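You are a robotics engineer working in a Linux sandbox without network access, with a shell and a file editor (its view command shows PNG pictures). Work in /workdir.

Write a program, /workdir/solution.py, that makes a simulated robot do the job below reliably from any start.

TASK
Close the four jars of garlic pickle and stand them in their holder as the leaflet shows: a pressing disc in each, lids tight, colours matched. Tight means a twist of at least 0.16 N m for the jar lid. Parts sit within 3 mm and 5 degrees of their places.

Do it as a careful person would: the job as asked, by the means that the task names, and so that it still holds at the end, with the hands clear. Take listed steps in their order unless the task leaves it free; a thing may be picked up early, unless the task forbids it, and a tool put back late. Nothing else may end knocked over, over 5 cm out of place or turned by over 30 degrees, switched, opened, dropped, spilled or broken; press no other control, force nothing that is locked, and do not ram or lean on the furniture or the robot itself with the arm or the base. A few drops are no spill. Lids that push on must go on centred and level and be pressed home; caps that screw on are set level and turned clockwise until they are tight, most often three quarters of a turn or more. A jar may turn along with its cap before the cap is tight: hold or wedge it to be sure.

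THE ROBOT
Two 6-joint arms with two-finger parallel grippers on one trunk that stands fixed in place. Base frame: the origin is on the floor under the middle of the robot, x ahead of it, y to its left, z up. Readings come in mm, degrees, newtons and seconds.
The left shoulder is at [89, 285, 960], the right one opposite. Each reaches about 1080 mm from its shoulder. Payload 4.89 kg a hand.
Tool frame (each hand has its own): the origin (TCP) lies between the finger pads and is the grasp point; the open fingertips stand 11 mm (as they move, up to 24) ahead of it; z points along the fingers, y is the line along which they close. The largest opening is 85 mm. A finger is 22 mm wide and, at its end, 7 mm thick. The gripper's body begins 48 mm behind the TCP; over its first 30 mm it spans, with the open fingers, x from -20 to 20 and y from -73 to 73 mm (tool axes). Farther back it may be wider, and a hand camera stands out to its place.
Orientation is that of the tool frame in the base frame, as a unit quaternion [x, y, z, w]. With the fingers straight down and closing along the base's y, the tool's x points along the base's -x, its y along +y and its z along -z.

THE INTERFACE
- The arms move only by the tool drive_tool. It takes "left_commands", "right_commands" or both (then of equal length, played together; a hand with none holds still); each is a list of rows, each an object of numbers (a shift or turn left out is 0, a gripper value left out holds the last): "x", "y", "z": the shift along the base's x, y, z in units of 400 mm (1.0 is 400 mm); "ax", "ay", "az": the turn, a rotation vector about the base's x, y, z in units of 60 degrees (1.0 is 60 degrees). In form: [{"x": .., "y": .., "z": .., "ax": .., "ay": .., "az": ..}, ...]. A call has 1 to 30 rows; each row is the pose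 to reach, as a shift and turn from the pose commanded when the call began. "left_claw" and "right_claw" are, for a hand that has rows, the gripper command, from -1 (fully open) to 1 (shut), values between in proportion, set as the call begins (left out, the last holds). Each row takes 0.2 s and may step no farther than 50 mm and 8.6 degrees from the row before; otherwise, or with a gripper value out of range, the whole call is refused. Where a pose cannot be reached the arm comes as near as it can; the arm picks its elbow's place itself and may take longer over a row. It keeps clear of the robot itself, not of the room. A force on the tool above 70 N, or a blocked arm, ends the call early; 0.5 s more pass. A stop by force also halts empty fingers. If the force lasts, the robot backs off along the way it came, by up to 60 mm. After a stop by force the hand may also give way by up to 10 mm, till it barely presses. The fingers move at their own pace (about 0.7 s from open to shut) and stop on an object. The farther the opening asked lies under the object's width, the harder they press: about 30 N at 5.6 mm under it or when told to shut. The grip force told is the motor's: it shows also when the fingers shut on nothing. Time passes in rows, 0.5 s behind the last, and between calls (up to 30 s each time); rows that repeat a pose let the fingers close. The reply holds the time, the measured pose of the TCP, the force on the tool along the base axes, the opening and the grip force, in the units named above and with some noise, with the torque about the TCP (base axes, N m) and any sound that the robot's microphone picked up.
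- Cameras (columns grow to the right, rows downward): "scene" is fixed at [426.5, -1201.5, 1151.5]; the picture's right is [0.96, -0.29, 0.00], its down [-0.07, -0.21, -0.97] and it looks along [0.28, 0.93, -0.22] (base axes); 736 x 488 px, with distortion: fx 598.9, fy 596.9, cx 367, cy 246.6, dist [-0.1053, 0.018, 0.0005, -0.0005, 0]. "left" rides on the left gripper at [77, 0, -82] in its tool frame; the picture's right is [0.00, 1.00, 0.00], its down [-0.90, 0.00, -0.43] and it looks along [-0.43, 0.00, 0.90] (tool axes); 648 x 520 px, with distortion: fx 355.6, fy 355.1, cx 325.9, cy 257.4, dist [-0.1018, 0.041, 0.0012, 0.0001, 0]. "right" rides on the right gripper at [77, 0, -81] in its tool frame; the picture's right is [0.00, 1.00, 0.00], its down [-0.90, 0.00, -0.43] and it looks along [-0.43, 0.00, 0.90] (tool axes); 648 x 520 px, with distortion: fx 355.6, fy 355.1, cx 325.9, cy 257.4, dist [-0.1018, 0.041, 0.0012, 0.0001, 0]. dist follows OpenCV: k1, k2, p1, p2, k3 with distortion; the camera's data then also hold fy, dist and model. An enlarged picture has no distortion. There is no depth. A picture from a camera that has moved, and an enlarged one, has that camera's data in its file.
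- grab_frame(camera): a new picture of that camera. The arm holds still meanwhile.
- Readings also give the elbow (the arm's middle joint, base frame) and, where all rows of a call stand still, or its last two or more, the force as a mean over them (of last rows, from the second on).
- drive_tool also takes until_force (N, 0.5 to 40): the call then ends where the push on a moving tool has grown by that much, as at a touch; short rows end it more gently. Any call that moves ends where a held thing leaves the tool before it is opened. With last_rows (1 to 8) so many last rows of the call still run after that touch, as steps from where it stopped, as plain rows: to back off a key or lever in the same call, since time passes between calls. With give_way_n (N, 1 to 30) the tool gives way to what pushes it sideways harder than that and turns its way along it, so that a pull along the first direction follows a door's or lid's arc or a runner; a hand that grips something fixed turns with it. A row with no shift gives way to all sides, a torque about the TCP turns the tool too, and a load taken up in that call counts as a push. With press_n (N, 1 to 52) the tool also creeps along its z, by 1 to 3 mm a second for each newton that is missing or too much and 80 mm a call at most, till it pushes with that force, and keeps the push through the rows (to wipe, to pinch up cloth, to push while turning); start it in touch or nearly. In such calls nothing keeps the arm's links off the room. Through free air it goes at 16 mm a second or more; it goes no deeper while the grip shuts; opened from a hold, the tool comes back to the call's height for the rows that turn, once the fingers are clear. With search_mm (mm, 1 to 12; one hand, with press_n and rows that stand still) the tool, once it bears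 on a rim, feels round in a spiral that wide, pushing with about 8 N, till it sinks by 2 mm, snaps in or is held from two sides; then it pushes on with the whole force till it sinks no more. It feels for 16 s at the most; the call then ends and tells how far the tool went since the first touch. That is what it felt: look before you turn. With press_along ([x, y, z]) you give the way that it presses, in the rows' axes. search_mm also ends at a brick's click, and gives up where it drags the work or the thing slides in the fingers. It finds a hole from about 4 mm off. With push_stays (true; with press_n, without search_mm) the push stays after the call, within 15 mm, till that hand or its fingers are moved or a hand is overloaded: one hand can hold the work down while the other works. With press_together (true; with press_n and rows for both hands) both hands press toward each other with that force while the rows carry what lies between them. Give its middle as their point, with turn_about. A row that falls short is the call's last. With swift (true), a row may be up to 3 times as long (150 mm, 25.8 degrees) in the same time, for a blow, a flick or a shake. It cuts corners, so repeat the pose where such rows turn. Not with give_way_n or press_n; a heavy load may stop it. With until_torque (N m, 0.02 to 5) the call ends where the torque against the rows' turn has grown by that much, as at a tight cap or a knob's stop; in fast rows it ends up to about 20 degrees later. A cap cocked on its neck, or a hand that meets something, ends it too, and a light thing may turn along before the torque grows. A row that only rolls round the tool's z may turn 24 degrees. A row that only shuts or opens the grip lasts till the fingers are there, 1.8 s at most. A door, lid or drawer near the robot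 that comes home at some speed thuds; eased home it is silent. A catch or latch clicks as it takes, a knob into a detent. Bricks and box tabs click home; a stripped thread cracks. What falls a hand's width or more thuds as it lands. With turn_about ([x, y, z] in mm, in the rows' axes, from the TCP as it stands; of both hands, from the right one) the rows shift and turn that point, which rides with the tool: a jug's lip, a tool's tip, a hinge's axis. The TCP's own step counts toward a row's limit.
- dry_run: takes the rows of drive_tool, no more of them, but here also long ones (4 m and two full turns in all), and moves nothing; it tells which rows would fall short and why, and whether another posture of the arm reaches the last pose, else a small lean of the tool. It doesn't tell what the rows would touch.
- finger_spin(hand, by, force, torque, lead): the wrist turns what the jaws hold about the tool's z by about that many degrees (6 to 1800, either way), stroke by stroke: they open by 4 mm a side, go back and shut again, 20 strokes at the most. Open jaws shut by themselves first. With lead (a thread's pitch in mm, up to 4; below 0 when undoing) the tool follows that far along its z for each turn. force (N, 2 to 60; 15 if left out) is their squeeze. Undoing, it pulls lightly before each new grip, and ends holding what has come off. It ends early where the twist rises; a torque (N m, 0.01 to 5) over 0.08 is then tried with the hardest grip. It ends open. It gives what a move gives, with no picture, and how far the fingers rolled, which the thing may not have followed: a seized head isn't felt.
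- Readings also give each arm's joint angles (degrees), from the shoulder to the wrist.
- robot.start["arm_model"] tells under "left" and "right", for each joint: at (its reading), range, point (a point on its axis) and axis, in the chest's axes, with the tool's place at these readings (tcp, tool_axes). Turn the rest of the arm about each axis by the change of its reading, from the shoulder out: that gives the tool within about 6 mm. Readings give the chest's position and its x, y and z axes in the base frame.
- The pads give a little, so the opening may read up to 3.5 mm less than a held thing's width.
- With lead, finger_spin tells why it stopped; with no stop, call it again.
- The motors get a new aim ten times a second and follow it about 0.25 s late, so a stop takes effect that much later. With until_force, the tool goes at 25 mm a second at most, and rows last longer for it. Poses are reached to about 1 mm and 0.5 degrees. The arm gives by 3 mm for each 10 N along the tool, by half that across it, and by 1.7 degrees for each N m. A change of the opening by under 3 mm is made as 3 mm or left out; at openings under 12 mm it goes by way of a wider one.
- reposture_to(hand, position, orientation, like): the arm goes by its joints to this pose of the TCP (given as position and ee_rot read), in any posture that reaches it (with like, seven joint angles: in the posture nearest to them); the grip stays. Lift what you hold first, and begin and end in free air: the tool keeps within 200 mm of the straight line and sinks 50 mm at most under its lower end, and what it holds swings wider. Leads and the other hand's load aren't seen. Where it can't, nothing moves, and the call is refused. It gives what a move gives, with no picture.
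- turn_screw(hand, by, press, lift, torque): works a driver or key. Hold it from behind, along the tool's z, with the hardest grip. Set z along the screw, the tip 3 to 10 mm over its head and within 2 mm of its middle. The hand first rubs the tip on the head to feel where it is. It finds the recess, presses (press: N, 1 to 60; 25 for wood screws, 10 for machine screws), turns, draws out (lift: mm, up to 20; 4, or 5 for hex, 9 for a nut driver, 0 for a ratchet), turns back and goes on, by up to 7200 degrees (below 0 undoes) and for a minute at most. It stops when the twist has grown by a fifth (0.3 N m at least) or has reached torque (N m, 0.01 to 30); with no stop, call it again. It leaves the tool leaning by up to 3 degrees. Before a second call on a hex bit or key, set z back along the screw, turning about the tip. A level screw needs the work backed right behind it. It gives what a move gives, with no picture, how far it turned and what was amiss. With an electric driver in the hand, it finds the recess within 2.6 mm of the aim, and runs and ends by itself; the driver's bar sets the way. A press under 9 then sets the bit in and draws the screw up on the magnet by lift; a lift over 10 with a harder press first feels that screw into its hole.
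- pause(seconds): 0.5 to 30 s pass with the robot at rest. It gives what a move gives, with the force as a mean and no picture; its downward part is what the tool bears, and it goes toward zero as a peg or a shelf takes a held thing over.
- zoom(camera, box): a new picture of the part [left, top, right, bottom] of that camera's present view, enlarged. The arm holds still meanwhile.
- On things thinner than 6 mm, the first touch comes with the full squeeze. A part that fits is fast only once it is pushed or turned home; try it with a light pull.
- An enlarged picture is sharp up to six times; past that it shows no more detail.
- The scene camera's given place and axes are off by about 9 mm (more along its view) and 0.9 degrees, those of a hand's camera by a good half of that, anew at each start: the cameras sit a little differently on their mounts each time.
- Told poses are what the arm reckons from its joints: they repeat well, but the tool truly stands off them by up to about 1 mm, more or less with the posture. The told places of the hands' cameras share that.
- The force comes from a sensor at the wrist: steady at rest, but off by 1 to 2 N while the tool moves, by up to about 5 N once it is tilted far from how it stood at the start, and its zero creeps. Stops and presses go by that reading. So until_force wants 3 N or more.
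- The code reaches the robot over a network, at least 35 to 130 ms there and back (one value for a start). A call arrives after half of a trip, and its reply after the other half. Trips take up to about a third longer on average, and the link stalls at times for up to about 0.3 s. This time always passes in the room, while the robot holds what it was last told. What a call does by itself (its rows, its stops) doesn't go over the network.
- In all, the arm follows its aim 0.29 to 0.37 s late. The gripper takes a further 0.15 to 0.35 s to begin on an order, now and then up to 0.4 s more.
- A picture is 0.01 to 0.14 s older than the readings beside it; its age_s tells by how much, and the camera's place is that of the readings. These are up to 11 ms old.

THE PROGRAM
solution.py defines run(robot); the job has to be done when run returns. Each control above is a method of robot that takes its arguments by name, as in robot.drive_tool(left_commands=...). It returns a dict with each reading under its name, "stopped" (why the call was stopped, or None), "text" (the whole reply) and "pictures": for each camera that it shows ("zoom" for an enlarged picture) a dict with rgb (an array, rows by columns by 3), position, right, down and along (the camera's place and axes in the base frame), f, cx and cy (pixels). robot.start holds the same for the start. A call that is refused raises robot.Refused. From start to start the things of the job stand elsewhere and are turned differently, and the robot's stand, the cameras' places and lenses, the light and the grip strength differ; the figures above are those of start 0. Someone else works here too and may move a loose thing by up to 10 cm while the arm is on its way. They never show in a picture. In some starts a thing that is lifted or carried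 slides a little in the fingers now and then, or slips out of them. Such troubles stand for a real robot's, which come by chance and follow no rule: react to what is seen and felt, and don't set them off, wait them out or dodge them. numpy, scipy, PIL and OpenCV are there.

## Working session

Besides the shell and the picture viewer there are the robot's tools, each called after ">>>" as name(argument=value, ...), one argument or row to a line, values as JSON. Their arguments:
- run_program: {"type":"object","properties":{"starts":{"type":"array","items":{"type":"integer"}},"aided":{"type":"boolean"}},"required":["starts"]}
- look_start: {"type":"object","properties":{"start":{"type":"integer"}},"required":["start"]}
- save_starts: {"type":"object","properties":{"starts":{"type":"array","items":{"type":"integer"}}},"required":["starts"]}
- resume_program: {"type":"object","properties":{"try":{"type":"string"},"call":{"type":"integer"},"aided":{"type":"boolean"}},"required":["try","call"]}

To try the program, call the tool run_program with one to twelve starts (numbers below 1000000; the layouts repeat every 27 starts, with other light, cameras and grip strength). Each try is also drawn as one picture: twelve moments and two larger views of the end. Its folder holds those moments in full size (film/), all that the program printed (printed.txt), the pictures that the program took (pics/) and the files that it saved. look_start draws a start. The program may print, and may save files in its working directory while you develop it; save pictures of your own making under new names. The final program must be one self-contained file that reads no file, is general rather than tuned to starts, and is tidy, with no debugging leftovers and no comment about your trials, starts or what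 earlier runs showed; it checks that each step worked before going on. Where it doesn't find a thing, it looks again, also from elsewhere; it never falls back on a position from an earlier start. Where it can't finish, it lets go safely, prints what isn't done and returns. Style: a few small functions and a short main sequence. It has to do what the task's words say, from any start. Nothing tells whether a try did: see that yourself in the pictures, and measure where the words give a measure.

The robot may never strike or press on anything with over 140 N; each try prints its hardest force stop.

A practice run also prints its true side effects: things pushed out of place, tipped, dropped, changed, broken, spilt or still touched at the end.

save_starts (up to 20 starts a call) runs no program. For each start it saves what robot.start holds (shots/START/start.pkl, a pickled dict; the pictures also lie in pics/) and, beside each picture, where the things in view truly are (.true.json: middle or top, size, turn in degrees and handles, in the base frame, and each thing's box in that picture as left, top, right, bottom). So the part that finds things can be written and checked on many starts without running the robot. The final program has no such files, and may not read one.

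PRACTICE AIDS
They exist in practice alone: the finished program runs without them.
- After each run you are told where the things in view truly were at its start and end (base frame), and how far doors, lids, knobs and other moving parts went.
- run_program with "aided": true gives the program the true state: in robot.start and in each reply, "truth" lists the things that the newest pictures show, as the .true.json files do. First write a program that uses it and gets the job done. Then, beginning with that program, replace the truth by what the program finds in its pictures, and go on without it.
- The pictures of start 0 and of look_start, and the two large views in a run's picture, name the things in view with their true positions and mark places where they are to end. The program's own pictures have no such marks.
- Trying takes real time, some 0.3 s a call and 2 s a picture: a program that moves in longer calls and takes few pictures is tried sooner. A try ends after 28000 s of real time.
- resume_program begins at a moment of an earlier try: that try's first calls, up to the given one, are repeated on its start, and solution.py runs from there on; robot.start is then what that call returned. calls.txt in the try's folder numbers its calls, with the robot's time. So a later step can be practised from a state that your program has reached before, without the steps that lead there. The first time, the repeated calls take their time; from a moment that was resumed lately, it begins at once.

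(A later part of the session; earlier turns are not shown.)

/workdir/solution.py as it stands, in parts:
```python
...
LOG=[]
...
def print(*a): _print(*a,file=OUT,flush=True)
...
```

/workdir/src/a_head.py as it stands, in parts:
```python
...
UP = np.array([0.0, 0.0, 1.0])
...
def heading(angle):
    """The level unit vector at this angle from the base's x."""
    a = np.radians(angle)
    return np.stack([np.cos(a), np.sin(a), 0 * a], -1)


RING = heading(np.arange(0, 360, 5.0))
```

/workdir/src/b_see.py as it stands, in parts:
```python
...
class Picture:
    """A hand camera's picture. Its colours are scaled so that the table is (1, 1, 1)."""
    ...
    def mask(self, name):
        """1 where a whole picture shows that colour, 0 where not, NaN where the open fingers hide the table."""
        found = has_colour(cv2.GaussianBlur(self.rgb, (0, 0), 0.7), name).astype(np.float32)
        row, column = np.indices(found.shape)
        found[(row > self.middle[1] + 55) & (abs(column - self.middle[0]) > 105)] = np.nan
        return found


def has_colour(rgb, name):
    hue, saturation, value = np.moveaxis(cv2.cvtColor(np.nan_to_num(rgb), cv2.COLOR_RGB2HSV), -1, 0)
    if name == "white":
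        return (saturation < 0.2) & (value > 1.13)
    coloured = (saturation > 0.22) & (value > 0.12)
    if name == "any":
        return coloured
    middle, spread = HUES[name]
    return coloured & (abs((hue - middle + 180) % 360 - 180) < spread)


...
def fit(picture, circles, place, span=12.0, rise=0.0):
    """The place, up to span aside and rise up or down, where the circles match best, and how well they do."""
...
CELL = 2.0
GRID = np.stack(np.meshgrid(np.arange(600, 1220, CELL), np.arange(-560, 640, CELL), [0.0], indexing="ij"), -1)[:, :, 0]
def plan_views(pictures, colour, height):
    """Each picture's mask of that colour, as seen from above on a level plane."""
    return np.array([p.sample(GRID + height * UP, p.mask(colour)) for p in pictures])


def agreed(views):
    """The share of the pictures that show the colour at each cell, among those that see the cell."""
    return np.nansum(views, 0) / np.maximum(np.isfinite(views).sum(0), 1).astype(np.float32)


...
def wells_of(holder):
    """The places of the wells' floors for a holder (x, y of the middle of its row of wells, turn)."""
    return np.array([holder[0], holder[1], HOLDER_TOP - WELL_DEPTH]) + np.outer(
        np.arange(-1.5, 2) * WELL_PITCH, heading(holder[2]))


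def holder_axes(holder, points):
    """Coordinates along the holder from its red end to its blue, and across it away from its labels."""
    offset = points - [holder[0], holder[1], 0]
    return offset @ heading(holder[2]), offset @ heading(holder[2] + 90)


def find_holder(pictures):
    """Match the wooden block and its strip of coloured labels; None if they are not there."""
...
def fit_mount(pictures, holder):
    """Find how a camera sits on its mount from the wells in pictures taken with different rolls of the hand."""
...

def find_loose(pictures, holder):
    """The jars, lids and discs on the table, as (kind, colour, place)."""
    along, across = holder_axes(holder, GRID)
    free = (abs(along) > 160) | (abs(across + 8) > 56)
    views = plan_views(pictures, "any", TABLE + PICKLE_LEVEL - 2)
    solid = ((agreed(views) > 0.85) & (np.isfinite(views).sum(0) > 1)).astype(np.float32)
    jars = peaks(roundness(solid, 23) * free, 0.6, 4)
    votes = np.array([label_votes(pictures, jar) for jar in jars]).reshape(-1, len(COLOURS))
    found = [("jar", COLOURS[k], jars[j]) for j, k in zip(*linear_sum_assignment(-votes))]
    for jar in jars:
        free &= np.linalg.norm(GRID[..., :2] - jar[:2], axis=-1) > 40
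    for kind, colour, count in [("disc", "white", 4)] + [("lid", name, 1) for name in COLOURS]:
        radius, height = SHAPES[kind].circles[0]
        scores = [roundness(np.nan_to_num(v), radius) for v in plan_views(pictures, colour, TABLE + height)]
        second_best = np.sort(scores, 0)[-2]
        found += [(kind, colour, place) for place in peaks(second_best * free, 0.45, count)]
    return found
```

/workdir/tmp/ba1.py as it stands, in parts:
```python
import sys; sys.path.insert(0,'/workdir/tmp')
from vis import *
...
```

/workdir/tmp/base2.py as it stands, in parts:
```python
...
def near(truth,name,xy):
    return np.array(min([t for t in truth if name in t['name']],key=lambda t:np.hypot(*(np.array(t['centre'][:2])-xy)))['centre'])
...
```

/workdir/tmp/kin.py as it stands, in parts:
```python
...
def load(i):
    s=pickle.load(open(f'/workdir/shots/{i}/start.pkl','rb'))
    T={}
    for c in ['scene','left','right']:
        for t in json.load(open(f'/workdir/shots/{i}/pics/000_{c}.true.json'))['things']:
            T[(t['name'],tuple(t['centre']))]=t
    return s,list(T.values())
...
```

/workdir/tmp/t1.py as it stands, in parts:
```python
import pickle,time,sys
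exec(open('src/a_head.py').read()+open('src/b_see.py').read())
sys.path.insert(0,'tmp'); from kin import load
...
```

```bash
cd /workdir; python3 - <<'EOF'
import re
s=open('src/b_see.py').read()
s=s.replace('''        found = has_colour(cv2.GaussianBlur(self.rgb, (0, 0), 0.7), name).astype(np.float32)
''','''        rgb = cv2.GaussianBlur(self.rgb, (0, 0), 0.7)
        if name == "white":  # against its surroundings, since it may lie in a shadow
            rgb = rgb / (cv2.medianBlur(np.clip(rgb.mean(-1) * 100, 1, 255).astype(np.uint8), 81)[..., None] / np.float32(100))
        found = has_colour(rgb, name).astype(np.float32)
''')
s=s.replace('''    if name == "white":
        return (saturation < 0.2) & (value > 1.13)
''','''    if name in ("white", "paper"):
        return (saturation < 0.2) & (value > (1.13 if name == "white" else 1.25))
''')
s=s.replace('''def find_loose(pictures, holder):
    """The jars, lids and discs on the table, as (kind, colour, place)."""
    along, across = holder_axes(holder, GRID)
    free = (abs(along) > 160) | (abs(across + 8) > 56)
''','''def find_leaflet(pictures):
    """The cells that the leaflet covers."""
    paper = (agreed(plan_views(pictures, "paper", TABLE + 3)) > 0.45).astype(np.uint8)
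    paper = cv2.morphologyEx(paper, cv2.MORPH_CLOSE, np.ones((5, 5)))
    _, patches, sizes, _ = cv2.connectedComponentsWithStats(paper)
    wide = np.flatnonzero(sizes[1:, cv2.CC_STAT_WIDTH] * CELL > 150) + 1
    return np.maximum.accumulate(np.isin(patches, wide), 0)


def find_loose(pictures, holder, leaflet):
    """The jars, lids and discs on the table, as (kind, colour, place)."""
    along, across = holder_axes(holder, GRID)
    free = ((abs(along) > 160) | (abs(across + 8) > 56)) & ~leaflet
''')
open('src/b_see.py','w').write(s)
EOF
cat > src/c_hand.py <<'EOF'


# ---------------------------------------------------------------- moving

class Setback(Exception):
    """A step did not go as it should."""


def orientation(angles):
    """The tool's axes with the fingers leaning toward an azimuth by a tilt, and rolled about themselves.

    At roll 0 the camera is under the leaning hand, at 180 over it; the fingers close level in both.
    """
    azimuth, tilt, roll = angles
    return Rotation.from_euler("ZYZ", [azimuth, -tilt, roll], degrees=True).as_matrix() @ np.diag([-1.0, 1.0, -1.0])


def fingertip(opening):
    """How far the fingertips stand ahead of the TCP."""
    return 11 + 0.93 * (np.sqrt(57.15 ** 2 - (opening / 2 - 4.9) ** 2) - 43)


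def grasp_point(shape, place, angles):
    """The TCP that puts the pads of a leaning hand across the middle of a thing."""
    tilt, tip = np.radians(angles[1]), fingertip(shape.width)
    corner = place + (shape.height - shape.depth) * UP - 2.8 / np.tan(tilt) * heading(angles[0])
    return corner + (tip * np.cos(tilt) + 11 * np.sin(tilt)) * UP - (
        tip * np.sin(tilt) - 11 * np.cos(tilt)) * heading(angles[0])


def hand_spheres(opening):
    """Spheres (x, y, z, radius) in the tool frame that cover the fingers, the gripper and its camera."""
    half, tip = opening / 2, fingertip(opening)
    links = [((half + 4, tip - 4), (half + 6, tip - 30), 7, 4.5), ((half + 8, tip - 30), (half + 26, tip - 51), 7, 7),
             ((half + 26, tip - 51), (62, -76), 7, 7), ((half + 8, tip - 45), (13, -77), 13, 7),
             ((14, -85), (14, -100), 0, 30), ((0, -125), (0, -242), 0, 42)]
    spheres = [(x, side * y, z, radius) for start, end, wide, radius in links for y, z in np.linspace(start, end, 5)
               for x in {-wide, wide} for side in (-1, 1)]
    return np.array(spheres + [(82, 0, -105, 22)] + [(-42, y, z, 16) for y in (-13, 13) for z in (-100, -120)])


class Hand:
    CAMERA = np.array([77.0, 0.0, -81.5])

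    def __init__(self, robot, name):
        self.robot, self.name, self.side = robot, name, 1 if name == "left" else -1
        self.shoulder = np.array(robot.start["arm_model"][name]["point"][0]) + robot.start["chest position"]
        self.read(robot.start)
        self.angles = np.array([0.0, 0.0, np.degrees(np.arctan2(-self.axes[0, 1], self.axes[1, 1]))])
        self.mount, self.grey = np.zeros(6), None
        self.view = None  # the camera's place and axes in the tool frame, with its lens

    def read(self, reply):
        self.place = np.array(reply[self.name + "_position"], float)
        self.axes = Rotation.from_quat(reply[self.name + "_ee_rot"]).as_matrix()
        self.opening = reply[self.name + "_gripper_width"]
        self.force = np.array(reply[self.name + "_ft_force"])
        self.moment = np.array(reply[self.name + "_moment"])
        return reply

    def own(self, azimuth, tilt, roll=180):
        """Angles given for the left hand, mirrored for the right."""
        return np.array([self.side * azimuth, tilt, self.side * roll], float)

    def follow(self, path, opening=None, **options):
        """Drive through poses (place, angles). Tells why it stopped early, if it did."""
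        if opening is not None:
            options[self.name + "_claw"] = 1 - 2 * opening / 85
        for first in range(0, len(path), 20):
            part, rows = path[first:first + 20], []
            for place, angles in part:
                turn = Rotation.from_matrix(orientation(angles) @ self.axes.T).as_rotvec(degrees=True)
                rows.append(dict(zip(("x", "y", "z", "ax", "ay", "az"), [*(place - self.place) / 400, *turn / 60])))
            reply = self.read(self.robot.drive_tool(**{self.name + "_commands": rows}, **options))
            dbg_reply(self, reply, part[-1])  # DBG
            self.angles = min([self.angles] + [angles for _, angles in part],
                              key=lambda angles: np.linalg.norm(orientation(angles) - self.axes))
            if reply["stopped"]:
                return reply["stopped"]
        self.angles = path[-1][1]
        return None

    def move(self, place, angles=None, step=40.0, **options):
        """Go along a straight line. Tells why it stopped early, if it did."""
        angles = self.angles if angles is None else angles
        count = int(max(np.linalg.norm(place - self.place) / step, abs(angles - self.angles).sum() / 7.5)) + 1
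        path = list(zip(np.linspace(self.place, place, count + 1), np.linspace(self.angles, angles, count + 1)))
        return self.follow(path[1:] + path[-1:], **options)

    def go(self, place, angles=None, **options):
        """Move through free air."""
        stopped = self.move(np.array(place, float), angles, **options)
        if stopped or np.linalg.norm(self.place - place) > 6:
            raise Setback(f"the {self.name} hand did not get there: {stopped}")

    def grip(self, opening):
        self.follow([(self.place, self.angles)], opening)

    def rise(self, height):
        if self.place[2] < height - 1:
            self.move(np.r_[self.place[:2], height])

    def picture(self, around=None, radius=0.0):
        """A whole picture, or an enlarged one of what lies within the radius of some points."""
        if around is None:
            data = self.robot.grab_frame(camera=self.name)["pictures"][self.name]
            if self.grey is None:
                self.grey = np.median(data["rgb"][:300].reshape(-1, 3), 0)
            self.view = Picture(data, self.mount, self.grey), self.place, self.axes
            dbg_pic(self, data)  # DBG
            return Picture(data, self.mount, self.grey)
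        last, place, axes = self.view
        points = (np.reshape(around, (-1, 1, 3)) + RING * radius).reshape(-1, 3)
        pixels = last.pixels((points - self.place) @ self.axes @ axes.T + place)
        size = np.array(last.rgb.shape[1::-1])
        half = np.clip((np.ptp(pixels, axis=0) / size).max(), 0.2, 1) * size / 2
        middle = np.clip((pixels.min(0) + pixels.max(0)) / 2, half, size - half)
        box = np.r_[middle - half, middle + half].round().astype(int).tolist()
        data = self.robot.zoom(camera=self.name, box=box)["pictures"]["zoom"]
        dbg_pic(self, data)  # DBG
        return Picture(data, self.mount, self.grey)

    def wrist(self, place, angles):
        """Spheres round the wrist's first joint at this pose, or None if the arm cannot take it."""
        axes = orientation(angles)
        centre = place - 242 * axes[:, 2] - self.shoulder
        bearing = np.degrees(np.arctan2(centre[1], centre[0]) + self.side * np.arcsin(134 / np.hypot(*centre[:2])))
        across = heading(bearing + 90)
        link = np.cross(axes[:, 2], across)
        link /= np.linalg.norm(link)
        joint = centre - 100 * link
        roll = np.degrees(np.arctan2(axes[:, 0] @ across, axes[:, 0] @ link))
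        if np.hypot(joint @ heading(bearing), joint[2]) > 808 or self.side * roll > -11:
            return None
        return np.c_[self.shoulder + joint + np.outer([0, 50, 100, 145], self.side * across), np.full(4, 55)]

    def crowding(self, shape, place, angles, obstacles):
        """How near the hand comes to groups of columns (x, y, radius, top) at a grasp: 0 is free, inf out of reach."""
        tcp = grasp_point(shape, place, angles)
        wrist = self.wrist(tcp, angles)
        if wrist is None or self.wrist(np.r_[tcp[:2], TRAVEL], angles) is None:
            return np.inf
        spheres = hand_spheres(shape.opening)
        spheres = np.r_[np.c_[tcp + spheres[:, :3] @ orientation(angles).T, spheres[:, 3]], wrist][:, None]
        cost = 0.0
        for columns in obstacles:
            aside = np.linalg.norm(spheres[..., :2] - columns[:, :2], axis=-1) - columns[:, 2]
            gaps = np.hypot(np.maximum(aside, 0), np.maximum(spheres[..., 2] - columns[:, 3], 0)) - spheres[..., 3]
            cost += (10 - gaps.min(initial=10)) ** 2
        return cost
EOF
cat > src/d_job.py <<'EOF'


# ---------------------------------------------------------------- the job

TRAVEL = TABLE + 165  # height of the TCP at which whatever it holds clears the jars
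STAND_OFF = 70.0  # how far short of a thing the hand stays to see it
TILTS = (25, 32, 40, 47, 54)
AZIMUTHS = np.arange(10, -111, -8.0)  # for the left hand
THREAD_PITCH, SNUG = 4.0, 0.45
BENCH = np.array([670.0, 30.0, TABLE])  # where both hands have room round one jar


@dataclass(eq=False)
class Thing:
    kind: str
    colour: str
    place: np.ndarray

    @property
    def shape(self):
        return SHAPES[self.kind]

    def __str__(self):
        return f"{self.colour} {self.kind}"


class Job:
    def __init__(self, robot):
        self.robot = robot
        self.hands = self.left, self.right = Hand(robot, "left"), Hand(robot, "right")
        self.holder = self.leaflet = None
        self.loose = []  # things on the table
        self.placed = {}  # (kind, colour of its jar): thing

    def park(self, hand):
        if np.linalg.norm(hand.place[:2] - [560, hand.side * 430]) > 10:
            hand.rise(TRAVEL)
            hand.go([560, hand.side * 430, TABLE + 270], hand.own(-30, 20, abs(hand.angles[2])), opening=85)

    def use(self, hand):
        """Get the other hand out of this one's way."""
        self.park(self.right if hand is self.left else self.left)
        hand.rise(TRAVEL)

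    def calibrate(self, hand):
        """Find the holder, and from its wells how this hand's camera sits."""
        self.use(hand)
        for x, y in ((720, 100), (680, 0), (760, 200)):
            hand.go([x, 45 + hand.side * y, TABLE + 310], hand.own(0, 15, 0), opening=85)
            holder = find_holder([hand.picture()])
            if holder is None:
                continue
            pictures = []
            for angles in (hand.own(-15, 15, -70), hand.own(-15, 20, 80), hand.own(-45, 25)):
                sight = hand.CAMERA + 250 * np.array([-0.27, 0, 0.96])
                hand.go([holder[0], holder[1] + hand.side * 35, HOLDER_TOP] - orientation(angles) @ sight, angles)
                pictures.append(hand.picture())
            found = fit_mount(pictures, holder)
            if found:
                hand.mount, self.holder = found
                dbg("mount", hand.name, *found)  # DBG
                return
        raise Setback("the holder is not to be seen")

    def scan(self, hand, shift=0):
        self.use(hand)
        pictures = []
        for x, y, azimuth in ((690, 90, -40), (850, 90, -30), (880, 330, -15), (690, 350, -20)):
            hand.go([x - shift / 2, 45 + hand.side * (y + shift), TABLE + 310], hand.own(azimuth, 25), opening=85)
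            pictures.append(hand.picture())
        return pictures

    def survey(self, shift=0):
        """Look over the whole table with both hands."""
        pictures = []
        for hand in self.hands:
            if not hand.mount.any():
                self.calibrate(hand)
            pictures += self.scan(hand, shift)
        self.leaflet = find_leaflet(pictures)
        self.loose = [Thing(*found) for found in find_loose(pictures, self.holder, self.leaflet)]
        dbg_survey(self)  # DBG

    def obstacles(self, *exempt):
        """Everything on the table as groups of upright columns (x, y, radius, top)."""
        groups = [np.array([[*t.place[:2], t.shape.radius, t.place[2] + t.shape.height]])
                  for t in self.loose + list(self.placed.values())
                  if all(np.linalg.norm(t.place[:2] - place[:2]) > 15 for place in exempt)]
        along, across = holder_axes(self.holder, GRID)
        block = ((abs(along) < 150) & (abs(across + 8) < 46)) * (HOLDER_TOP - TABLE)
        for heights in (block, np.minimum(np.cumsum(self.leaflet, 0) * CELL * 1.4, 270)):
            cells, tops = GRID[::4, ::4], heights[::4, ::4]
            groups.append(np.c_[cells[tops > 0][:, :2], np.full((tops > 0).sum(), 4), TABLE + tops[tops > 0]])
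        return groups

    def plan(self, shape, *places):
        """The hand, and its angles at each place, that carry a thing upright with the most room."""
        best = (np.inf,)
        for tilt in TILTS:
            for hand in self.hands:
                cost, poses = 1.5 * (tilt - TILTS[0]) - 0.01 * hand.side * sum(p[1] - 45 for p in places), []
                for place in places:
                    if cost >= best[0]:
                        break
                    obstacles = self.obstacles(place)
                    costs = [hand.crowding(shape, place, hand.own(azimuth, tilt), obstacles) + 0.02 * abs(azimuth + 45)
                             for azimuth in AZIMUTHS]
                    cost += min(costs)
                    poses.append(hand.own(AZIMUTHS[np.argmin(costs)], tilt))
                if cost < best[0]:
                    best = (cost, hand, *poses)
        if best[0] == np.inf:
            raise Setback("it is out of reach")
        dbg("plan", round(best[0], 1), best[1].name, *best[2:])  # DBG
        return best[1:]

    def look(self, hand, thing, angles, **options):
        """Hover short of a thing and measure its place anew."""
        hand.go(np.r_[thing.place[:2], TRAVEL] - STAND_OFF * heading(angles[0]), angles, **options)
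        picture = hand.picture(thing.place + np.outer([0, thing.shape.height], UP), thing.shape.radius + 16)
        place, strength = fit(picture, thing.shape.circles, thing.place)
        dbg_fit("look", thing, place, strength)  # DBG
        if strength < 0.25:
            raise Setback(f"the {thing} is not where it was")
        thing.place = place

    def take(self, hand, thing, angles):
        """Close the fingers on a thing where it stands."""
        shape = thing.shape
        self.look(hand, thing, angles, opening=shape.opening)
        tcp = grasp_point(shape, thing.place, angles)
        hand.go(np.r_[tcp[:2], TRAVEL])
        hand.go(tcp + (shape.depth + 6) * UP)
        hand.move(tcp, step=4, until_force=4)
        if hand.place[2] > tcp[2] + 3:
            raise Setback(f"the fingers met something over the {thing}")
        hand.grip(0)
        self.check_grip(hand, thing)

    @staticmethod
    def check_grip(hand, thing):
        if abs(hand.opening - thing.shape.width + 0.5) > 3:
            raise Setback(f"the {thing} is not between the fingers")

    def carry(self, thing, seat, rise, entry, load=0.0):
        """Pick a thing up and lower it to a rise over a seat's place; over the last entry mm it has to fit."""
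        hand, at_thing, at_seat = self.plan(thing.shape, thing.place, seat.place + rise * UP)
        self.use(hand)
        self.take(hand, thing, at_thing)
        held = (thing.place - hand.place) @ hand.axes
        hand.go(hand.place + 20 * UP, step=8)
        hand.go(np.r_[hand.place[:2], TRAVEL + load], step=25)
        self.check_grip(hand, thing)
        dbg_held(hand, thing, held)  # DBG
        if seat.kind in SHAPES:
            self.look(hand, seat, at_seat)
        tcp = seat.place + rise * UP - orientation(at_seat) @ held
        hand.go(np.r_[tcp[:2], TRAVEL], at_seat)
        self.check_grip(hand, thing)
        dbg_held(hand, thing, held)  # DBG
        hand.go(tcp + (entry + 6) * UP, step=25)
        hand.move(tcp - 3 * UP, step=2, until_force=4)
        dbg("down", thing, hand.place - tcp, hand.force)  # DBG
        if hand.place[2] > tcp[2] + 2.5:
            hand.follow([(hand.place, hand.angles)] * 3, press_n=8, press_along=[0, 0, -1], search_mm=5)
            hand.move(tcp - 3 * UP + (hand.place - tcp) * [1, 1, 0], step=2, until_force=4)
            dbg("searched", thing, hand.place - tcp, hand.force)  # DBG
        hand.grip(thing.shape.release)
        thing.place = seat.place + rise * UP
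        hand.move(hand.place + (thing.shape.depth + 6) * UP, step=10)
        hand.rise(TRAVEL)
        self.look(hand, thing, at_seat, opening=thing.shape.opening)
        return hand

    def fetch(self, kind, colour):
        """The loose thing of that kind for the jar of that colour."""
        things = [t for t in self.loose if t.kind == kind and t.colour in (colour, "white")]
        if not things:
            raise Setback(f"no {kind} for it is to be seen")
        return max(things, key=lambda t: t.place[1])

    def well(self, colour):
        return Thing("well", colour, wells_of(self.holder)[COLOURS.index(colour)])

    def settle(self, thing, colour):
        self.loose.remove(thing)
        self.placed[thing.kind, colour] = thing

    def stand_jar(self, colour):
        jar = self.fetch("jar", colour)
        self.carry(jar, self.well(colour), 0.0, WELL_DEPTH)
        self.settle(jar, colour)

    def add_disc(self, colour):
        disc = self.fetch("disc", colour)
        self.carry(disc, self.placed["jar", colour], PICKLE_LEVEL, 19.0)
        self.settle(disc, colour)

    def add_lid(self, colour):
        lid = self.fetch("lid", colour)
        self.carry(lid, self.placed["jar", colour], 72.7, 7.0)
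        self.settle(lid, colour)

    def stroke(self, hand, lid, first, last, step, **options):
        """Grip a lid and turn it clockwise from one azimuth to another, bearing lightly on it."""
        self.orbit(hand, lid, first, 7.5, 0.0)
        hand.grip(0)
        self.check_grip(hand, lid)
        stopped = self.orbit(hand, lid, last, step, 1.0 + THREAD_PITCH * (first - last) / 360, **options)
        lid.place = lid.place - THREAD_PITCH * (first - hand.angles[0]) / 360 * UP
        return stopped

    @staticmethod
    def orbit(hand, lid, azimuth, step, sink, **options):
        count = int(abs(azimuth - hand.angles[0]) / step) + 1
        path = [(grasp_point(lid.shape, lid.place - min(1, 2 * share) * sink * UP, angles), angles)
                for share in np.linspace(0, 1, count + 1)[1:]
                for angles in [hand.angles + [share * (azimuth - hand.angles[0]), 0, 0]]]
        return hand.follow(path + path[-1:], **options)

    def run_down(self, colour):
        """Screw a lid on by one turn while its jar stands in the holder."""
        lid = self.placed["lid", colour]
        spans = [[angles[0] for angles in (hand.own(azimuth, TILTS[0]) for azimuth in AZIMUTHS)
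                  if hand.crowding(lid.shape, lid.place, angles, []) == 0] for hand in self.hands]
        hand, span = max(zip(self.hands, spans), key=lambda pair: len(pair[1]))
        first, last = max(span), min(span)
        dbg("run_down", hand.name, first, last)  # DBG
        self.use(hand)
        self.take(hand, lid, np.array([first, TILTS[0], hand.side * 180.0]))
        for _ in range(int(np.ceil(300 / (first - last)))):
            self.stroke(hand, lid, first, max(last, first - 300 / np.ceil(300 / (first - last))), 7.0)
            dbg("stroke", hand.place, hand.force, hand.moment)  # DBG
            hand.grip(lid.shape.release)
        hand.move(hand.place + 20 * UP, step=10)
        dbg_truth(self, lid.place)  # DBG

    def tighten(self, colour):
        """Take a jar out to where the other hand can hold it, turn its lid tight and stand it back."""
        lid = self.placed["lid", colour]
        rise = lid.place[2] - self.well(colour).place[2]
        self.carry(lid, Thing("bench", "", BENCH), rise, 0.0, 20.0)
        self.use(self.left)
        self.take(self.left, lid, self.left.own(-65, TILTS[0]))
        angles = self.right.own(-80, 50, 0)
        along = orientation(angles)[:, 2]
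        tcp = np.r_[lid.place[:2], TABLE + 35] - 8 * along
        self.right.go(tcp - 100 * along + [0, -80, 80], angles, opening=80)
        self.right.go(tcp - 50 * along)
        self.right.move(tcp, step=5, until_force=5)
        self.right.grip(0)
        dbg("hold", self.right.place - tcp, self.right.opening, self.right.force)  # DBG
        for _ in range(8):
            before = self.left.moment
            stopped = self.stroke(self.left, lid, -65, -125, 1.5, until_torque=SNUG)
            dbg("twist", self.left.angles, self.left.moment - before, self.left.force)  # DBG
            self.left.read(self.robot.pause(seconds=0.5))  # DBG
            dbg("twist2", self.left.moment - before, self.left.force)  # DBG
            self.left.grip(lid.shape.release)
            if stopped:
                break
        dbg_truth(self, lid.place)  # DBG
        self.right.grip(80)
        self.right.go(tcp - 50 * along, step=15)
        self.right.go(tcp - 100 * along + [0, -80, 80])
        self.right.go([560, -430, TABLE + 270], self.right.own(-30, 20))
        self.left.move(self.left.place + 20 * UP, step=10)
        self.carry(lid, self.well(colour), 68.5, WELL_DEPTH, 20.0)


def run(robot):
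    job = Job(robot)
    job.survey()
    for step in (job.stand_jar, job.add_disc, job.add_lid, job.run_down, job.tighten):
        for colour in COLOURS:
            for attempt in range(3):
                try:
                    dbg("==", step.__name__, colour)  # DBG
                    step(colour)
                    break
                except Setback as setback:
                    dbg("SETBACK", setback)  # DBG
                    dbg_truth(job, None)  # DBG
                    for hand in job.hands:
                        hand.rise(TRAVEL)
                    job.survey()
            else:
                print("gave up", step.__name__, colour)
                return
EOF
cat > src/z_dbg.py <<'EOF'


import pickle, time
np.set_printoptions(precision=1, suppress=True, linewidth=200)
OUT = open("out.txt", "w"); LOG = []; STATE = {"clock": 0, "truth": None, "calls": 0}
def dbg(*a): print(f"{STATE['clock']:.0f}", *a, file=OUT, flush=True)
class Spy:
    def __init__(s, robot): s._r = robot; s.start = robot.start; s.Refused = robot.Refused
    def __getattr__(s, n):
        def call(**k):
            r = getattr(s._r, n)(**k); STATE["calls"] += 1
            if "clock" in r: STATE["clock"] = r["clock"]
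            if n in ("grab_frame", "zoom"): STATE["truth"] = r.get("truth")
            return r
        return call
def dbg_reply(hand, r, goal):
    extra = {k: v for k, v in r.items() if not k.startswith(("left", "right", "chest", "text", "truth", "pictures", "clock", "stopped"))}
    st = r["stopped"]
    if st and ("as much as was asked" in st or "amount asked" in st) and "(hand" not in st: st = None
    off = np.linalg.norm(hand.place - goal[0])
    if extra or st or (off > 4 and not r["stopped"]): dbg("  !", hand.name, f"call {STATE['calls']} off {off:.1f}", st or "", extra or "")
def dbg_pic(hand, data):
    d = dict(data); d["rgb"] = cv2.imencode(".png", data["rgb"])[1]
    LOG.append(dict(hand=hand.name, cam=d, mount=hand.mount, grey=hand.grey, place=hand.place, axes=hand.axes, angles=hand.angles, opening=hand.opening, truth=STATE["truth"], call=STATE["calls"]))
def nearest(kind, place):
    T = [t for t in STATE["truth"] or [] if t["name"].endswith(kind)]
    return min(T, key=lambda t: np.hypot(*(np.array(t["centre"][:2]) - place[:2]))) if T else None
def versus(kind, place):
    t = nearest(kind, place)
    return "" if t is None else f"err {place - [*t['centre'][:2], t['foot_top_z'][0]]} tilt {t['tilt']}"
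def dbg_fit(tag, thing, place, strength):
    LOG[-1].update(tag=tag, kind=thing.kind, colour=thing.colour, guess=thing.place, found=place)
    dbg(f"{tag}#{len(LOG)-1} c{STATE['calls']}", thing, place, "moved", (place - thing.place)[:2], f"s {strength:.2f}", versus(thing.kind, place))
def dbg_held(hand, thing, held):
    guess = hand.place + hand.axes @ held
    p = hand.picture(guess + np.outer([0, thing.shape.height], UP), thing.shape.radius + 8)
    place, s = fit(p, thing.shape.circles, guess, 4, 4)
    LOG[-1].update(tag="held", kind=thing.kind, colour=thing.colour, guess=guess, found=place)
    dbg(f"held#{len(LOG)-1}", place - guess, f"s {s:.2f} w {hand.opening} fz {hand.force[2]}", "guess", versus(thing.kind, guess))
def dbg_survey(job):
    dbg(f"survey#{len(LOG)-1}", [(t.kind, t.colour, int(t.place[0]), int(t.place[1])) for t in job.loose])
def dbg_truth(job, place):
    T = job.robot.grab_frame(camera="scene").get("truth") or []
    dbg("truth", [(t["name"].split()[-1], *[int(x) for x in t["centre"]], int(t["yaw"]), t["tilt"]) for t in T if place is None or np.hypot(*(np.array(t["centre"][:2]) - place[:2])) < 20])
_run = run
def run(robot):
    t = time.time()
    try: _run(Spy(robot))
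    finally:
        dbg("end; calls", STATE["calls"], "real", round(time.time() - t)); pickle.dump(LOG, open("log.pkl", "wb"))
EOF
cat > build.sh <<'EOF'
#!/bin/bash
cd /workdir
if [ "$1" = final ]; then cat src/[a-y]_*.py | grep -v '# DBG$' > solution.py; else cat src/[a-z]_*.py > solution.py; fi
python3 -m py_compile solution.py && rm -rf __pycache__ && wc -l solution.py
EOF
chmod +x build.sh; ./build.sh
```

```text
732 solution.py
```

>>> run_program(
  starts=[0,6,22],
  aided=true,
)

```text
start 0: the program crashed; ended at 102 s after 48 calls; force stops 0; side effects: none; picture: runs/016_start0/film.png
truly, at the start (base frame, mm): wooden jar holder middle [899.0, 45.0, 752.0], turned -94.0 degrees; pickle jar middle [789.0, -88.0, 779.0], turned -95.0 degrees; pressing disc middle [811.0, -347.0, 749.0], turned -118.0 degrees; pickle jar middle [739.0, 257.0, 779.0], turned -74.0 degrees; pressing disc middle [972.0, 351.0, 749.0], turned -110.0 degrees; pickle jar middle [776.0, 137.0, 779.0], turned -104.0 degrees; pressing disc middle [862.0, -267.0, 749.0], turned -116.0 degrees; pickle jar middle [792.0, -264.0, 779.0], turned -93.0 degrees; pressing disc middle [1000.0, 417.0, 749.0], turned -121.0 degrees; jar lid middle [870.0, 257.0, 747.0], turned -84.0 degrees; jar lid middle [996.0, -278.0, 747.0], turned -76.0 degrees; jar lid middle [888.0, -181.0, 747.0], turned -98.0 degrees; jar lid middle [867.0, 335.0, 747.0], turned -103.0 degrees
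truly, at the end (base frame, mm): wooden jar holder middle [899.0, 45.0, 752.0], turned -94.0 degrees; pickle jar middle [789.0, -88.0, 779.0], turned -95.0 degrees; pressing disc middle [811.0, -347.0, 749.0], turned -118.0 degrees; pickle jar middle [739.0, 257.0, 779.0], turned -74.0 degrees; pressing disc middle [972.0, 351.0, 749.0], turned -110.0 degrees; pickle jar middle [776.0, 137.0, 779.0], turned -104.0 degrees; pressing disc middle [862.0, -267.0, 749.0], turned -116.0 degrees; pickle jar middle [792.0, -264.0, 779.0], turned -93.0 degrees; pressing disc middle [1000.0, 417.0, 749.0], turned -121.0 degrees; jar lid middle [870.0, 257.0, 747.0], turned -84.0 degrees; jar lid middle [996.0, -278.0, 747.0], turned -76.0 degrees; jar lid middle [888.0, -181.0, 747.0], turned -98.0 degrees; jar lid middle [867.0, 335.0, 747.0], turned -103.0 degrees; leaflet middle [1094.0, 85.0, 873.0], turned -86.0 degrees
Traceback (most recent call last):
  File "solution.py", line 730, in run
    try: _run(Spy(robot))
         ~~~~^^^^^^^^^^^^
  File "solution.py", line 666, in run
    job.survey()
    ~~~~~~~~~~^^
  File "solution.py", line 471, in survey
    self.calibrate(hand)
    ~~~~~~~~~~~~~~^^^^^^
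  File "solution.py", line 456, in calibrate
    raise Setback("the holder is not to be seen")
<run_path>.Setback: the holder is not to be seen

start 6: the program ran to its end; ended at 241 s after 163 calls; force stops 0; side effects: none; picture: runs/016_start6/film.png
truly, at the start (base frame, mm): wooden jar holder middle [890.0, 58.0, 752.0], turned -85.0 degrees; pickle jar middle [746.0, -97.0, 779.0], turned -127.0 degrees; pressing disc middle [753.0, -311.0, 749.0], turned -61.0 degrees; pickle jar middle [744.0, 365.0, 779.0], turned -81.0 degrees; pressing disc middle [807.0, 443.0, 749.0], turned -86.0 degrees; pickle jar middle [852.0, 264.0, 779.0], turned -75.0 degrees; pressing disc middle [861.0, -374.0, 749.0], turned -127.0 degrees; pickle jar middle [834.0, -249.0, 779.0], turned -65.0 degrees; pressing disc middle [867.0, 446.0, 749.0], turned -80.0 degrees; jar lid middle [938.0, 268.0, 747.0], turned -105.0 degrees; jar lid middle [1067.0, -130.0, 747.0], turned -63.0 degrees; jar lid middle [955.0, -187.0, 747.0], turned -55.0 degrees; jar lid middle [973.0, 356.0, 747.0], turned -104.0 degrees
truly, at the end (base frame, mm): wooden jar holder middle [892.0, 54.0, 752.0], turned -85.0 degrees; pickle jar middle [891.0, 161.0, 785.0], turned -127.0 degrees; pressing disc middle [753.0, -311.0, 749.0], turned -61.0 degrees; pickle jar middle [898.0, 90.0, 785.0], turned -107.0 degrees; pressing disc middle [807.0, 443.0, 749.0], turned -86.0 degrees; pickle jar middle [852.0, 264.0, 779.0], turned -75.0 degrees; pressing disc middle [861.0, -374.0, 749.0], turned -127.0 degrees; pickle jar middle [834.0, -249.0, 779.0], turned -65.0 degrees; pressing disc middle [867.0, 446.0, 749.0], turned -80.0 degrees; jar lid middle [938.0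, 268.0, 747.0], turned -105.0 degrees; jar lid middle [1067.0, -130.0, 747.0], turned -63.0 degrees; jar lid middle [955.0, -187.0, 747.0], turned -55.0 degrees; jar lid middle [973.0, 356.0, 747.0], turned -104.0 degrees
gave up stand_jar green

start 22: the program ran to its end; ended at 184 s after 116 calls; force stops 0; side effects: none; picture: runs/016_start22/film.png
truly, at the start (base frame, mm): wooden jar holder middle [853.0, 63.0, 752.0], turned -93.0 degrees; pickle jar middle [740.0, -143.0, 779.0], turned -102.0 degrees; pressing disc middle [761.0, -279.0, 749.0], turned -70.0 degrees; pickle jar middle [833.0, 345.0, 779.0], turned -104.0 degrees; pressing disc middle [865.0, 437.0, 749.0], turned -101.0 degrees; pickle jar middle [976.0, 190.0, 779.0], turned -96.0 degrees; pressing disc middle [859.0, -309.0, 749.0], turned -82.0 degrees; pickle jar middle [847.0, -201.0, 779.0], turned -80.0 degrees; pressing disc middle [963.0, 452.0, 749.0], turned -65.0 degrees; jar lid middle [964.0, 273.0, 747.0], turned -73.0 degrees; jar lid middle [925.0, -244.0, 747.0], turned -96.0 degrees; jar lid middle [951.0, -159.0, 747.0], turned -70.0 degrees; jar lid middle [965.0, 357.0, 747.0], turned -77.0 degrees
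truly, at the end (base frame, mm): wooden jar holder middle [859.0, 59.0, 752.0], turned -94.0 degrees; pickle jar middle [874.0, 166.0, 785.0], turned -88.0 degrees; pressing disc middle [761.0, -279.0, 749.0], turned -70.0 degrees; pickle jar middle [833.0, 345.0, 779.0], turned -104.0 degrees; pressing disc middle [865.0, 437.0, 749.0], turned -101.0 degrees; pickle jar middle [976.0, 190.0, 779.0], turned -96.0 degrees; pressing disc middle [859.0, -309.0, 749.0], turned -82.0 degrees; pickle jar middle [847.0, -201.0, 779.0], turned -80.0 degrees; pressing disc middle [963.0, 452.0, 749.0], turned -65.0 degrees; jar lid middle [964.0, 273.0, 747.0], turned -73.0 degrees; jar lid middle [925.0, -244.0, 747.0], turned -96.0 degrees; jar lid middle [951.0, -159.0, 747.0], turned -70.0 degrees; jar lid middle [965.0, 357.0, 747.0], turned -77.0 degrees
gave up stand_jar yellow
```

```bash
cd /workdir; for s in 0 6 22; do echo "--- $s"; cut -c1-260 runs/016_start$s/out.txt; done
```

```text
--- 0
21 mount left [-2.2  4.3  8.7  0.1  0.6 -0.3] [906.   44.4 -94. ]
102 end; calls 48 real 87
--- 6
21 mount left [ 0.7  1.7 -3.3  0.2 -0.3 -0.1] [897.7  57.1 -84.5]
54 mount right [ 3.9  1.6 -3.9 -0.1 -0.3  0.4] [897.9  57.8 -84.6]
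63 survey#15 [('jar', 'yellow', 742, 364), ('jar', 'red', 746, -98), ('disc', 'white', 900, 240), ('disc', 'white', 806, 442), ('disc', 'white', 868, 444), ('disc', 'white', 860, -374), ('lid', 'red', 936, 266), ('lid', 'yellow', 1064, -128), ('lid', 'green', 
63 == stand_jar red
63 plan 0.3 left [-46.  25. 180.] [-46.  25. 180.]
70 look#16 c40 red jar [743.5 -95.8 740. ] moved [-2.5  2.2] s 0.66 err [-2.5  1.2  0. ] tilt 0
82 held#17 [ 2.9 -3.1  0.5] s 0.67 w 51.2 fz -2.2 guess err [-2.9  1.2 -0.4] tilt 0
85 look#18 c49 red well [887.2 164.4 746. ] moved [-0.5 -0.9] s 0.82 
87 held#19 [ 2.3 -3.3 -0.6] s 0.66 w 51.2 fz -2.3 guess err [-1.7  0.6  0.4] tilt 0
90 down red jar [ 0.3  0.2 16.9] [ 0.5 -0.2 -1.9]
94   ! left call 54 off 17.4 stopped in row 3 (left hand): it sank and bears again, or is held from two sides; the commanded pose is now the measured one {'the left tool went since the first touch': [0.1, -1.4, -16.5]}
95 searched red jar [ 0.4 -1.1 -0.5] [ 0.  -1.2 -0.5]
101 look#20 c60 red jar [887.5 162.8 746. ] moved [ 0.3 -1.6] s 0.61 err [-2.5  0.8  0. ] tilt 0
101 == stand_jar yellow
101 plan -3.2 left [-46.  25. 180.] [-70.  25. 180.]
104 look#21 c62 yellow jar [740.6 366.1 740. ] moved [-1.4  2.1] s 0.69 err [-3.4  1.1  0. ] tilt 0
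109 SETBACK the fingers met something over the yellow jar
109 truth [('holder', 892, 55, 752, -85, 0), ('jar', 890, 162, 785, -127, 0), ('disc', 753, -311, 749, -61, 0), ('jar', 743, 417, 779, -83, 0), ('disc', 807, 443, 749, -86, 0), ('jar', 852, 264, 779, -75, 0), ('disc', 861, -374, 749, -127, 0), ('jar', 834, -24
131 survey#29 [('jar', 'yellow', 742, 416), ('disc', 'white', 808, 440), ('disc', 'white', 892, 238), ('disc', 'white', 860, -374), ('disc', 'white', 866, 444), ('lid', 'red', 938, 266), ('lid', 'yellow', 1064, -128), ('lid', 'green', 954, -186), ('lid', 'blue
131 == stand_jar yellow
131 plan -3.7 left [-46.  25. 180.] [-70.  25. 180.]
137 look#30 c87 yellow jar [740.2 417.5 740. ] moved [-1.8  1.5] s 0.65 err [-2.8  0.5  0. ] tilt 0
149 held#31 [ 3.6 -3.1  1. ] s 0.65 w 51.8 fz -2.5 guess err [-1.8  1.1  0.3] tilt 0
152 look#32 c96 yellow well [895.6  90.3 746. ] moved [ 1.1 -3.3] s 0.80 
154 held#33 [ 1.3 -4.3 -6.4] s 0.63 w 51.8 fz -2.3 guess err [-1.7  1.6 -0.3] tilt 0
157 down yellow jar [ 0.4 -0.3 17. ] [ 0.  -0.1 -2.1]
161   ! left call 101 off 17.5 stopped in row 3 (left hand): it sank and bears again, or is held from two sides; the commanded pose is now the measured one {'the left tool went since the first touch': [0.9, 0.3, -15.1]}
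163 searched yellow jar [ 0.8  1.4 -0.4] [ 0.2 -0.2  0.2]
169 look#34 c107 yellow jar [895.9  91.9 746. ] moved [0.3 1.6] s 0.62 err [-2.1  1.9  0. ] tilt 0
169 == stand_jar green
169 SETBACK no jar for it is to be seen
169 truth [('holder', 892, 54, 752, -85, 0), ('jar', 891, 161, 785, -127, 0), ('disc', 753, -311, 749, -61, 0), ('jar', 898, 90, 785, -107, 0), ('disc', 807, 443, 749, -86, 0), ('jar', 852, 264, 779, -75, 0), ('disc', 861, -374, 749, -127, 0), ('jar', 834, -24
190 survey#42 [('disc', 'white', 894, 236), ('disc', 'white', 866, 444), ('disc', 'white', 860, -376), ('disc', 'white', 806, 440), ('lid', 'red', 938, 266), ('lid', 'yellow', 1064, -128), ('lid', 'green', 954, -186), ('lid', 'blue', 970, 356)]
190 == stand_jar green
190 SETBACK no jar for it is to be seen
190 truth [('holder', 892, 54, 752, -85, 0), ('jar', 891, 161, 785, -127, 0), ('disc', 753, -311, 749, -61, 0), ('jar', 898, 90, 785, -107, 0), ('disc', 807, 443, 749, -86, 0), ('jar', 852, 264, 779, -75, 0), ('disc', 861, -374, 749, -127, 0), ('jar', 834, -24
216 survey#50 [('disc', 'white', 806, 440), ('disc', 'white', 866, 444), ('disc', 'white', 892, 236), ('disc', 'white', 860, -374), ('lid', 'red', 938, 266), ('lid', 'yellow', 1064, -128), ('lid', 'green', 954, -186), ('lid', 'blue', 970, 356)]
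216 == stand_jar green
216 SETBACK no jar for it is to be seen
216 truth [('holder', 892, 54, 752, -85, 0), ('jar', 891, 161, 785, -127, 0), ('disc', 753, -311, 749, -61, 0), ('jar', 898, 90, 785, -107, 0), ('disc', 807, 443, 749, -86, 0), ('jar', 852, 264, 779, -75, 0), ('disc', 861, -374, 749, -127, 0), ('jar', 834, -24
241 survey#58 [('disc', 'white', 868, 446), ('disc', 'white', 860, -376), ('disc', 'white', 894, 236), ('disc', 'white', 806, 442), ('lid', 'red', 938, 266), ('lid', 'yellow', 1066, -130), ('lid', 'green', 954, -186), ('lid', 'blue', 970, 356)]
241 end; calls 163 real 231
--- 22
21 mount left [-1.5 -0.9 -1.4  0.4 -0.3  0.6] [861.2  62.4 -93.3]
51 mount right [ 3.2  0.2  1.4  0.7 -0.  -0.1] [860.5  61.4 -92.8]
61 survey#15 [('jar', 'red', 738, -142), ('jar', 'green', 974, 190), ('disc', 'white', 964, 450), ('disc', 'white', 864, 436), ('disc', 'white', 928, 234), ('disc', 'white', 1042, 174), ('lid', 'red', 964, 272), ('lid', 'yellow', 832, 340), ('lid', 'green', 95
61 == stand_jar red
61 plan 12.4 left [-62.  32. 180.] [-46.  32. 180.]
70 look#16 c40 red jar [ 737.9 -140.6  740. ] moved [-0.1  1.4] s 0.66 err [-2.1  2.4  0. ] tilt 0
81 held#17 [ 1.3 -3.  -1.2] s 0.71 w 51.6 fz -1.5 guess err [-1.3  1.9  0.6] tilt 1
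84 look#18 c49 red well [866.7 170.2 746. ] moved [1.1 1. ] s 0.80 
85 held#19 [ 0.9 -1.5 -3.7] s 0.70 w 51.6 fz -1.4 guess err [-2.   2.   0.5] tilt 0
89 down red jar [-0.4  0.4 14.5] [-0.2  0.4 -2.1]
107   ! left call 54 off 17.2  {'the left tool went since the first touch': [4.8, -2.3, -1.6]}
108 searched red jar [ 5.1 -2.9 -1.6] [-0.1  1.1  0.5]
114 look#20 c60 red jar [871.8 166.8 746. ] moved [ 5.1 -3.4] s 0.64 err [-2.2  0.8  0. ] tilt 0
114 == stand_jar yellow
114 SETBACK no jar for it is to be seen
114 truth [('holder', 859, 59, 752, -94, 0), ('jar', 874, 166, 785, -88, 0), ('disc', 761, -279, 749, -70, 0), ('jar', 833, 345, 779, -104, 0), ('disc', 865, 437, 749, -101, 0), ('jar', 976, 190, 779, -96, 0), ('disc', 859, -309, 749, -82, 0), ('jar', 847, -20
135 survey#28 [('disc', 'white', 964, 450), ('disc', 'white', 856, -312), ('disc', 'white', 866, 436), ('disc', 'white', 758, -280), ('lid', 'red', 964, 274), ('lid', 'yellow', 922, -244), ('lid', 'blue', 962, 356)]
135 == stand_jar yellow
135 SETBACK no jar for it is to be seen
135 truth [('holder', 859, 59, 752, -94, 0), ('jar', 874, 166, 785, -88, 0), ('disc', 761, -279, 749, -70, 0), ('jar', 833, 345, 779, -104, 0), ('disc', 865, 437, 749, -101, 0), ('jar', 976, 190, 779, -96, 0), ('disc', 859, -309, 749, -82, 0), ('jar', 847, -20
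159 survey#36 [('jar', 'green', 974, 188), ('disc', 'white', 866, 436), ('disc', 'white', 940, 230), ('disc', 'white', 964, 450), ('disc', 'white', 934, 180), ('lid', 'red', 964, 272), ('lid', 'yellow', 832, 340), ('lid', 'green', 950, -160), ('lid', 'blue', 9
159 == stand_jar yellow
159 SETBACK no jar for it is to be seen
159 truth [('holder', 859, 59, 752, -94, 0), ('jar', 874, 166, 785, -88, 0), ('disc', 761, -279, 749, -70, 0), ('jar', 833, 345, 779, -104, 0), ('disc', 865, 437, 749, -101, 0), ('jar', 976, 190, 779, -96, 0), ('disc', 859, -309, 749, -82, 0), ('jar', 847, -20
184 survey#44 [('jar', 'green', 974, 190), ('disc', 'white', 964, 450), ('disc', 'white', 938, 230), ('disc', 'white', 866, 438), ('disc', 'white', 934, 170), ('lid', 'red', 964, 272), ('lid', 'yellow', 832, 340), ('lid', 'blue', 962, 356)]
184 end; calls 116 real 190
```

```bash
cd /workdir; cat > tmp/off.py <<'EOF'
import pickle,time,sys,glob
exec(open('/workdir/src/a_head.py').read()+open('/workdir/src/b_see.py').read())
sys.path.insert(0,'/workdir/tmp')
np.set_printoptions(precision=2,suppress=True,linewidth=200)
def log(run):
    L=pickle.load(open(f'/workdir/runs/{run}/log.pkl','rb'))
    for l in L: l['cam']['rgb']=cv2.imdecode(l['cam']['rgb'],1)
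    return L
def pic(l,mount=None): return Picture(l['cam'],l['mount'] if mount is None else mount,l['grey'])
def sheet(ims,cols,w,out='/workdir/tmp/m.png',tags=None):
    R=[]
    for i,im in enumerate(ims):
        im=cv2.resize(np.ascontiguousarray(im[...,::-1]),(w,int(w*ims[0].shape[0]/ims[0].shape[1])),interpolation=cv2.INTER_AREA)
        cv2.putText(im,str(tags[i] if tags else i),(3,13),0,.45,(0,255,255)); R.append(im)
    while len(R)%cols: R.append(R[0]*0)
    cv2.imwrite(out,np.vstack([np.hstack(R[i:i+cols]) for i in range(0,len(R),cols)]))
def draw(l,circles,place,col=(0,255,255),im=None):
    p=pic(l); im=l['cam']['rgb'].copy() if im is None else im
    for r,h in circles:
        for u in p.pixels(place+h*UP+RING[::2]*r): cv2.circle(im,(int(u[0]*16),int(u[1]*16)),12,col,-1,cv2.LINE_AA,4)
    return im
def true(l,kind,near):
    T=[t for t in l['truth'] if t['name'].endswith(kind)]
    t=min(T,key=lambda t:np.hypot(*(np.array(t['centre'][:2])-near[:2]))); return np.array([*t['centre'][:2],t['foot_top_z'][0]])
EOF
python3 - <<'EOF'
exec(open('/workdir/tmp/off.py').read())
A=log('016_start6'); B=log('016_start0')
sheet([A[i]['cam']['rgb'] for i in (4,5,6,7,12,13,14,15)]+[B[i]['cam']['rgb'] for i in (1,9,10,11)],4,430)
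EOF
```

```text
(no output)
```

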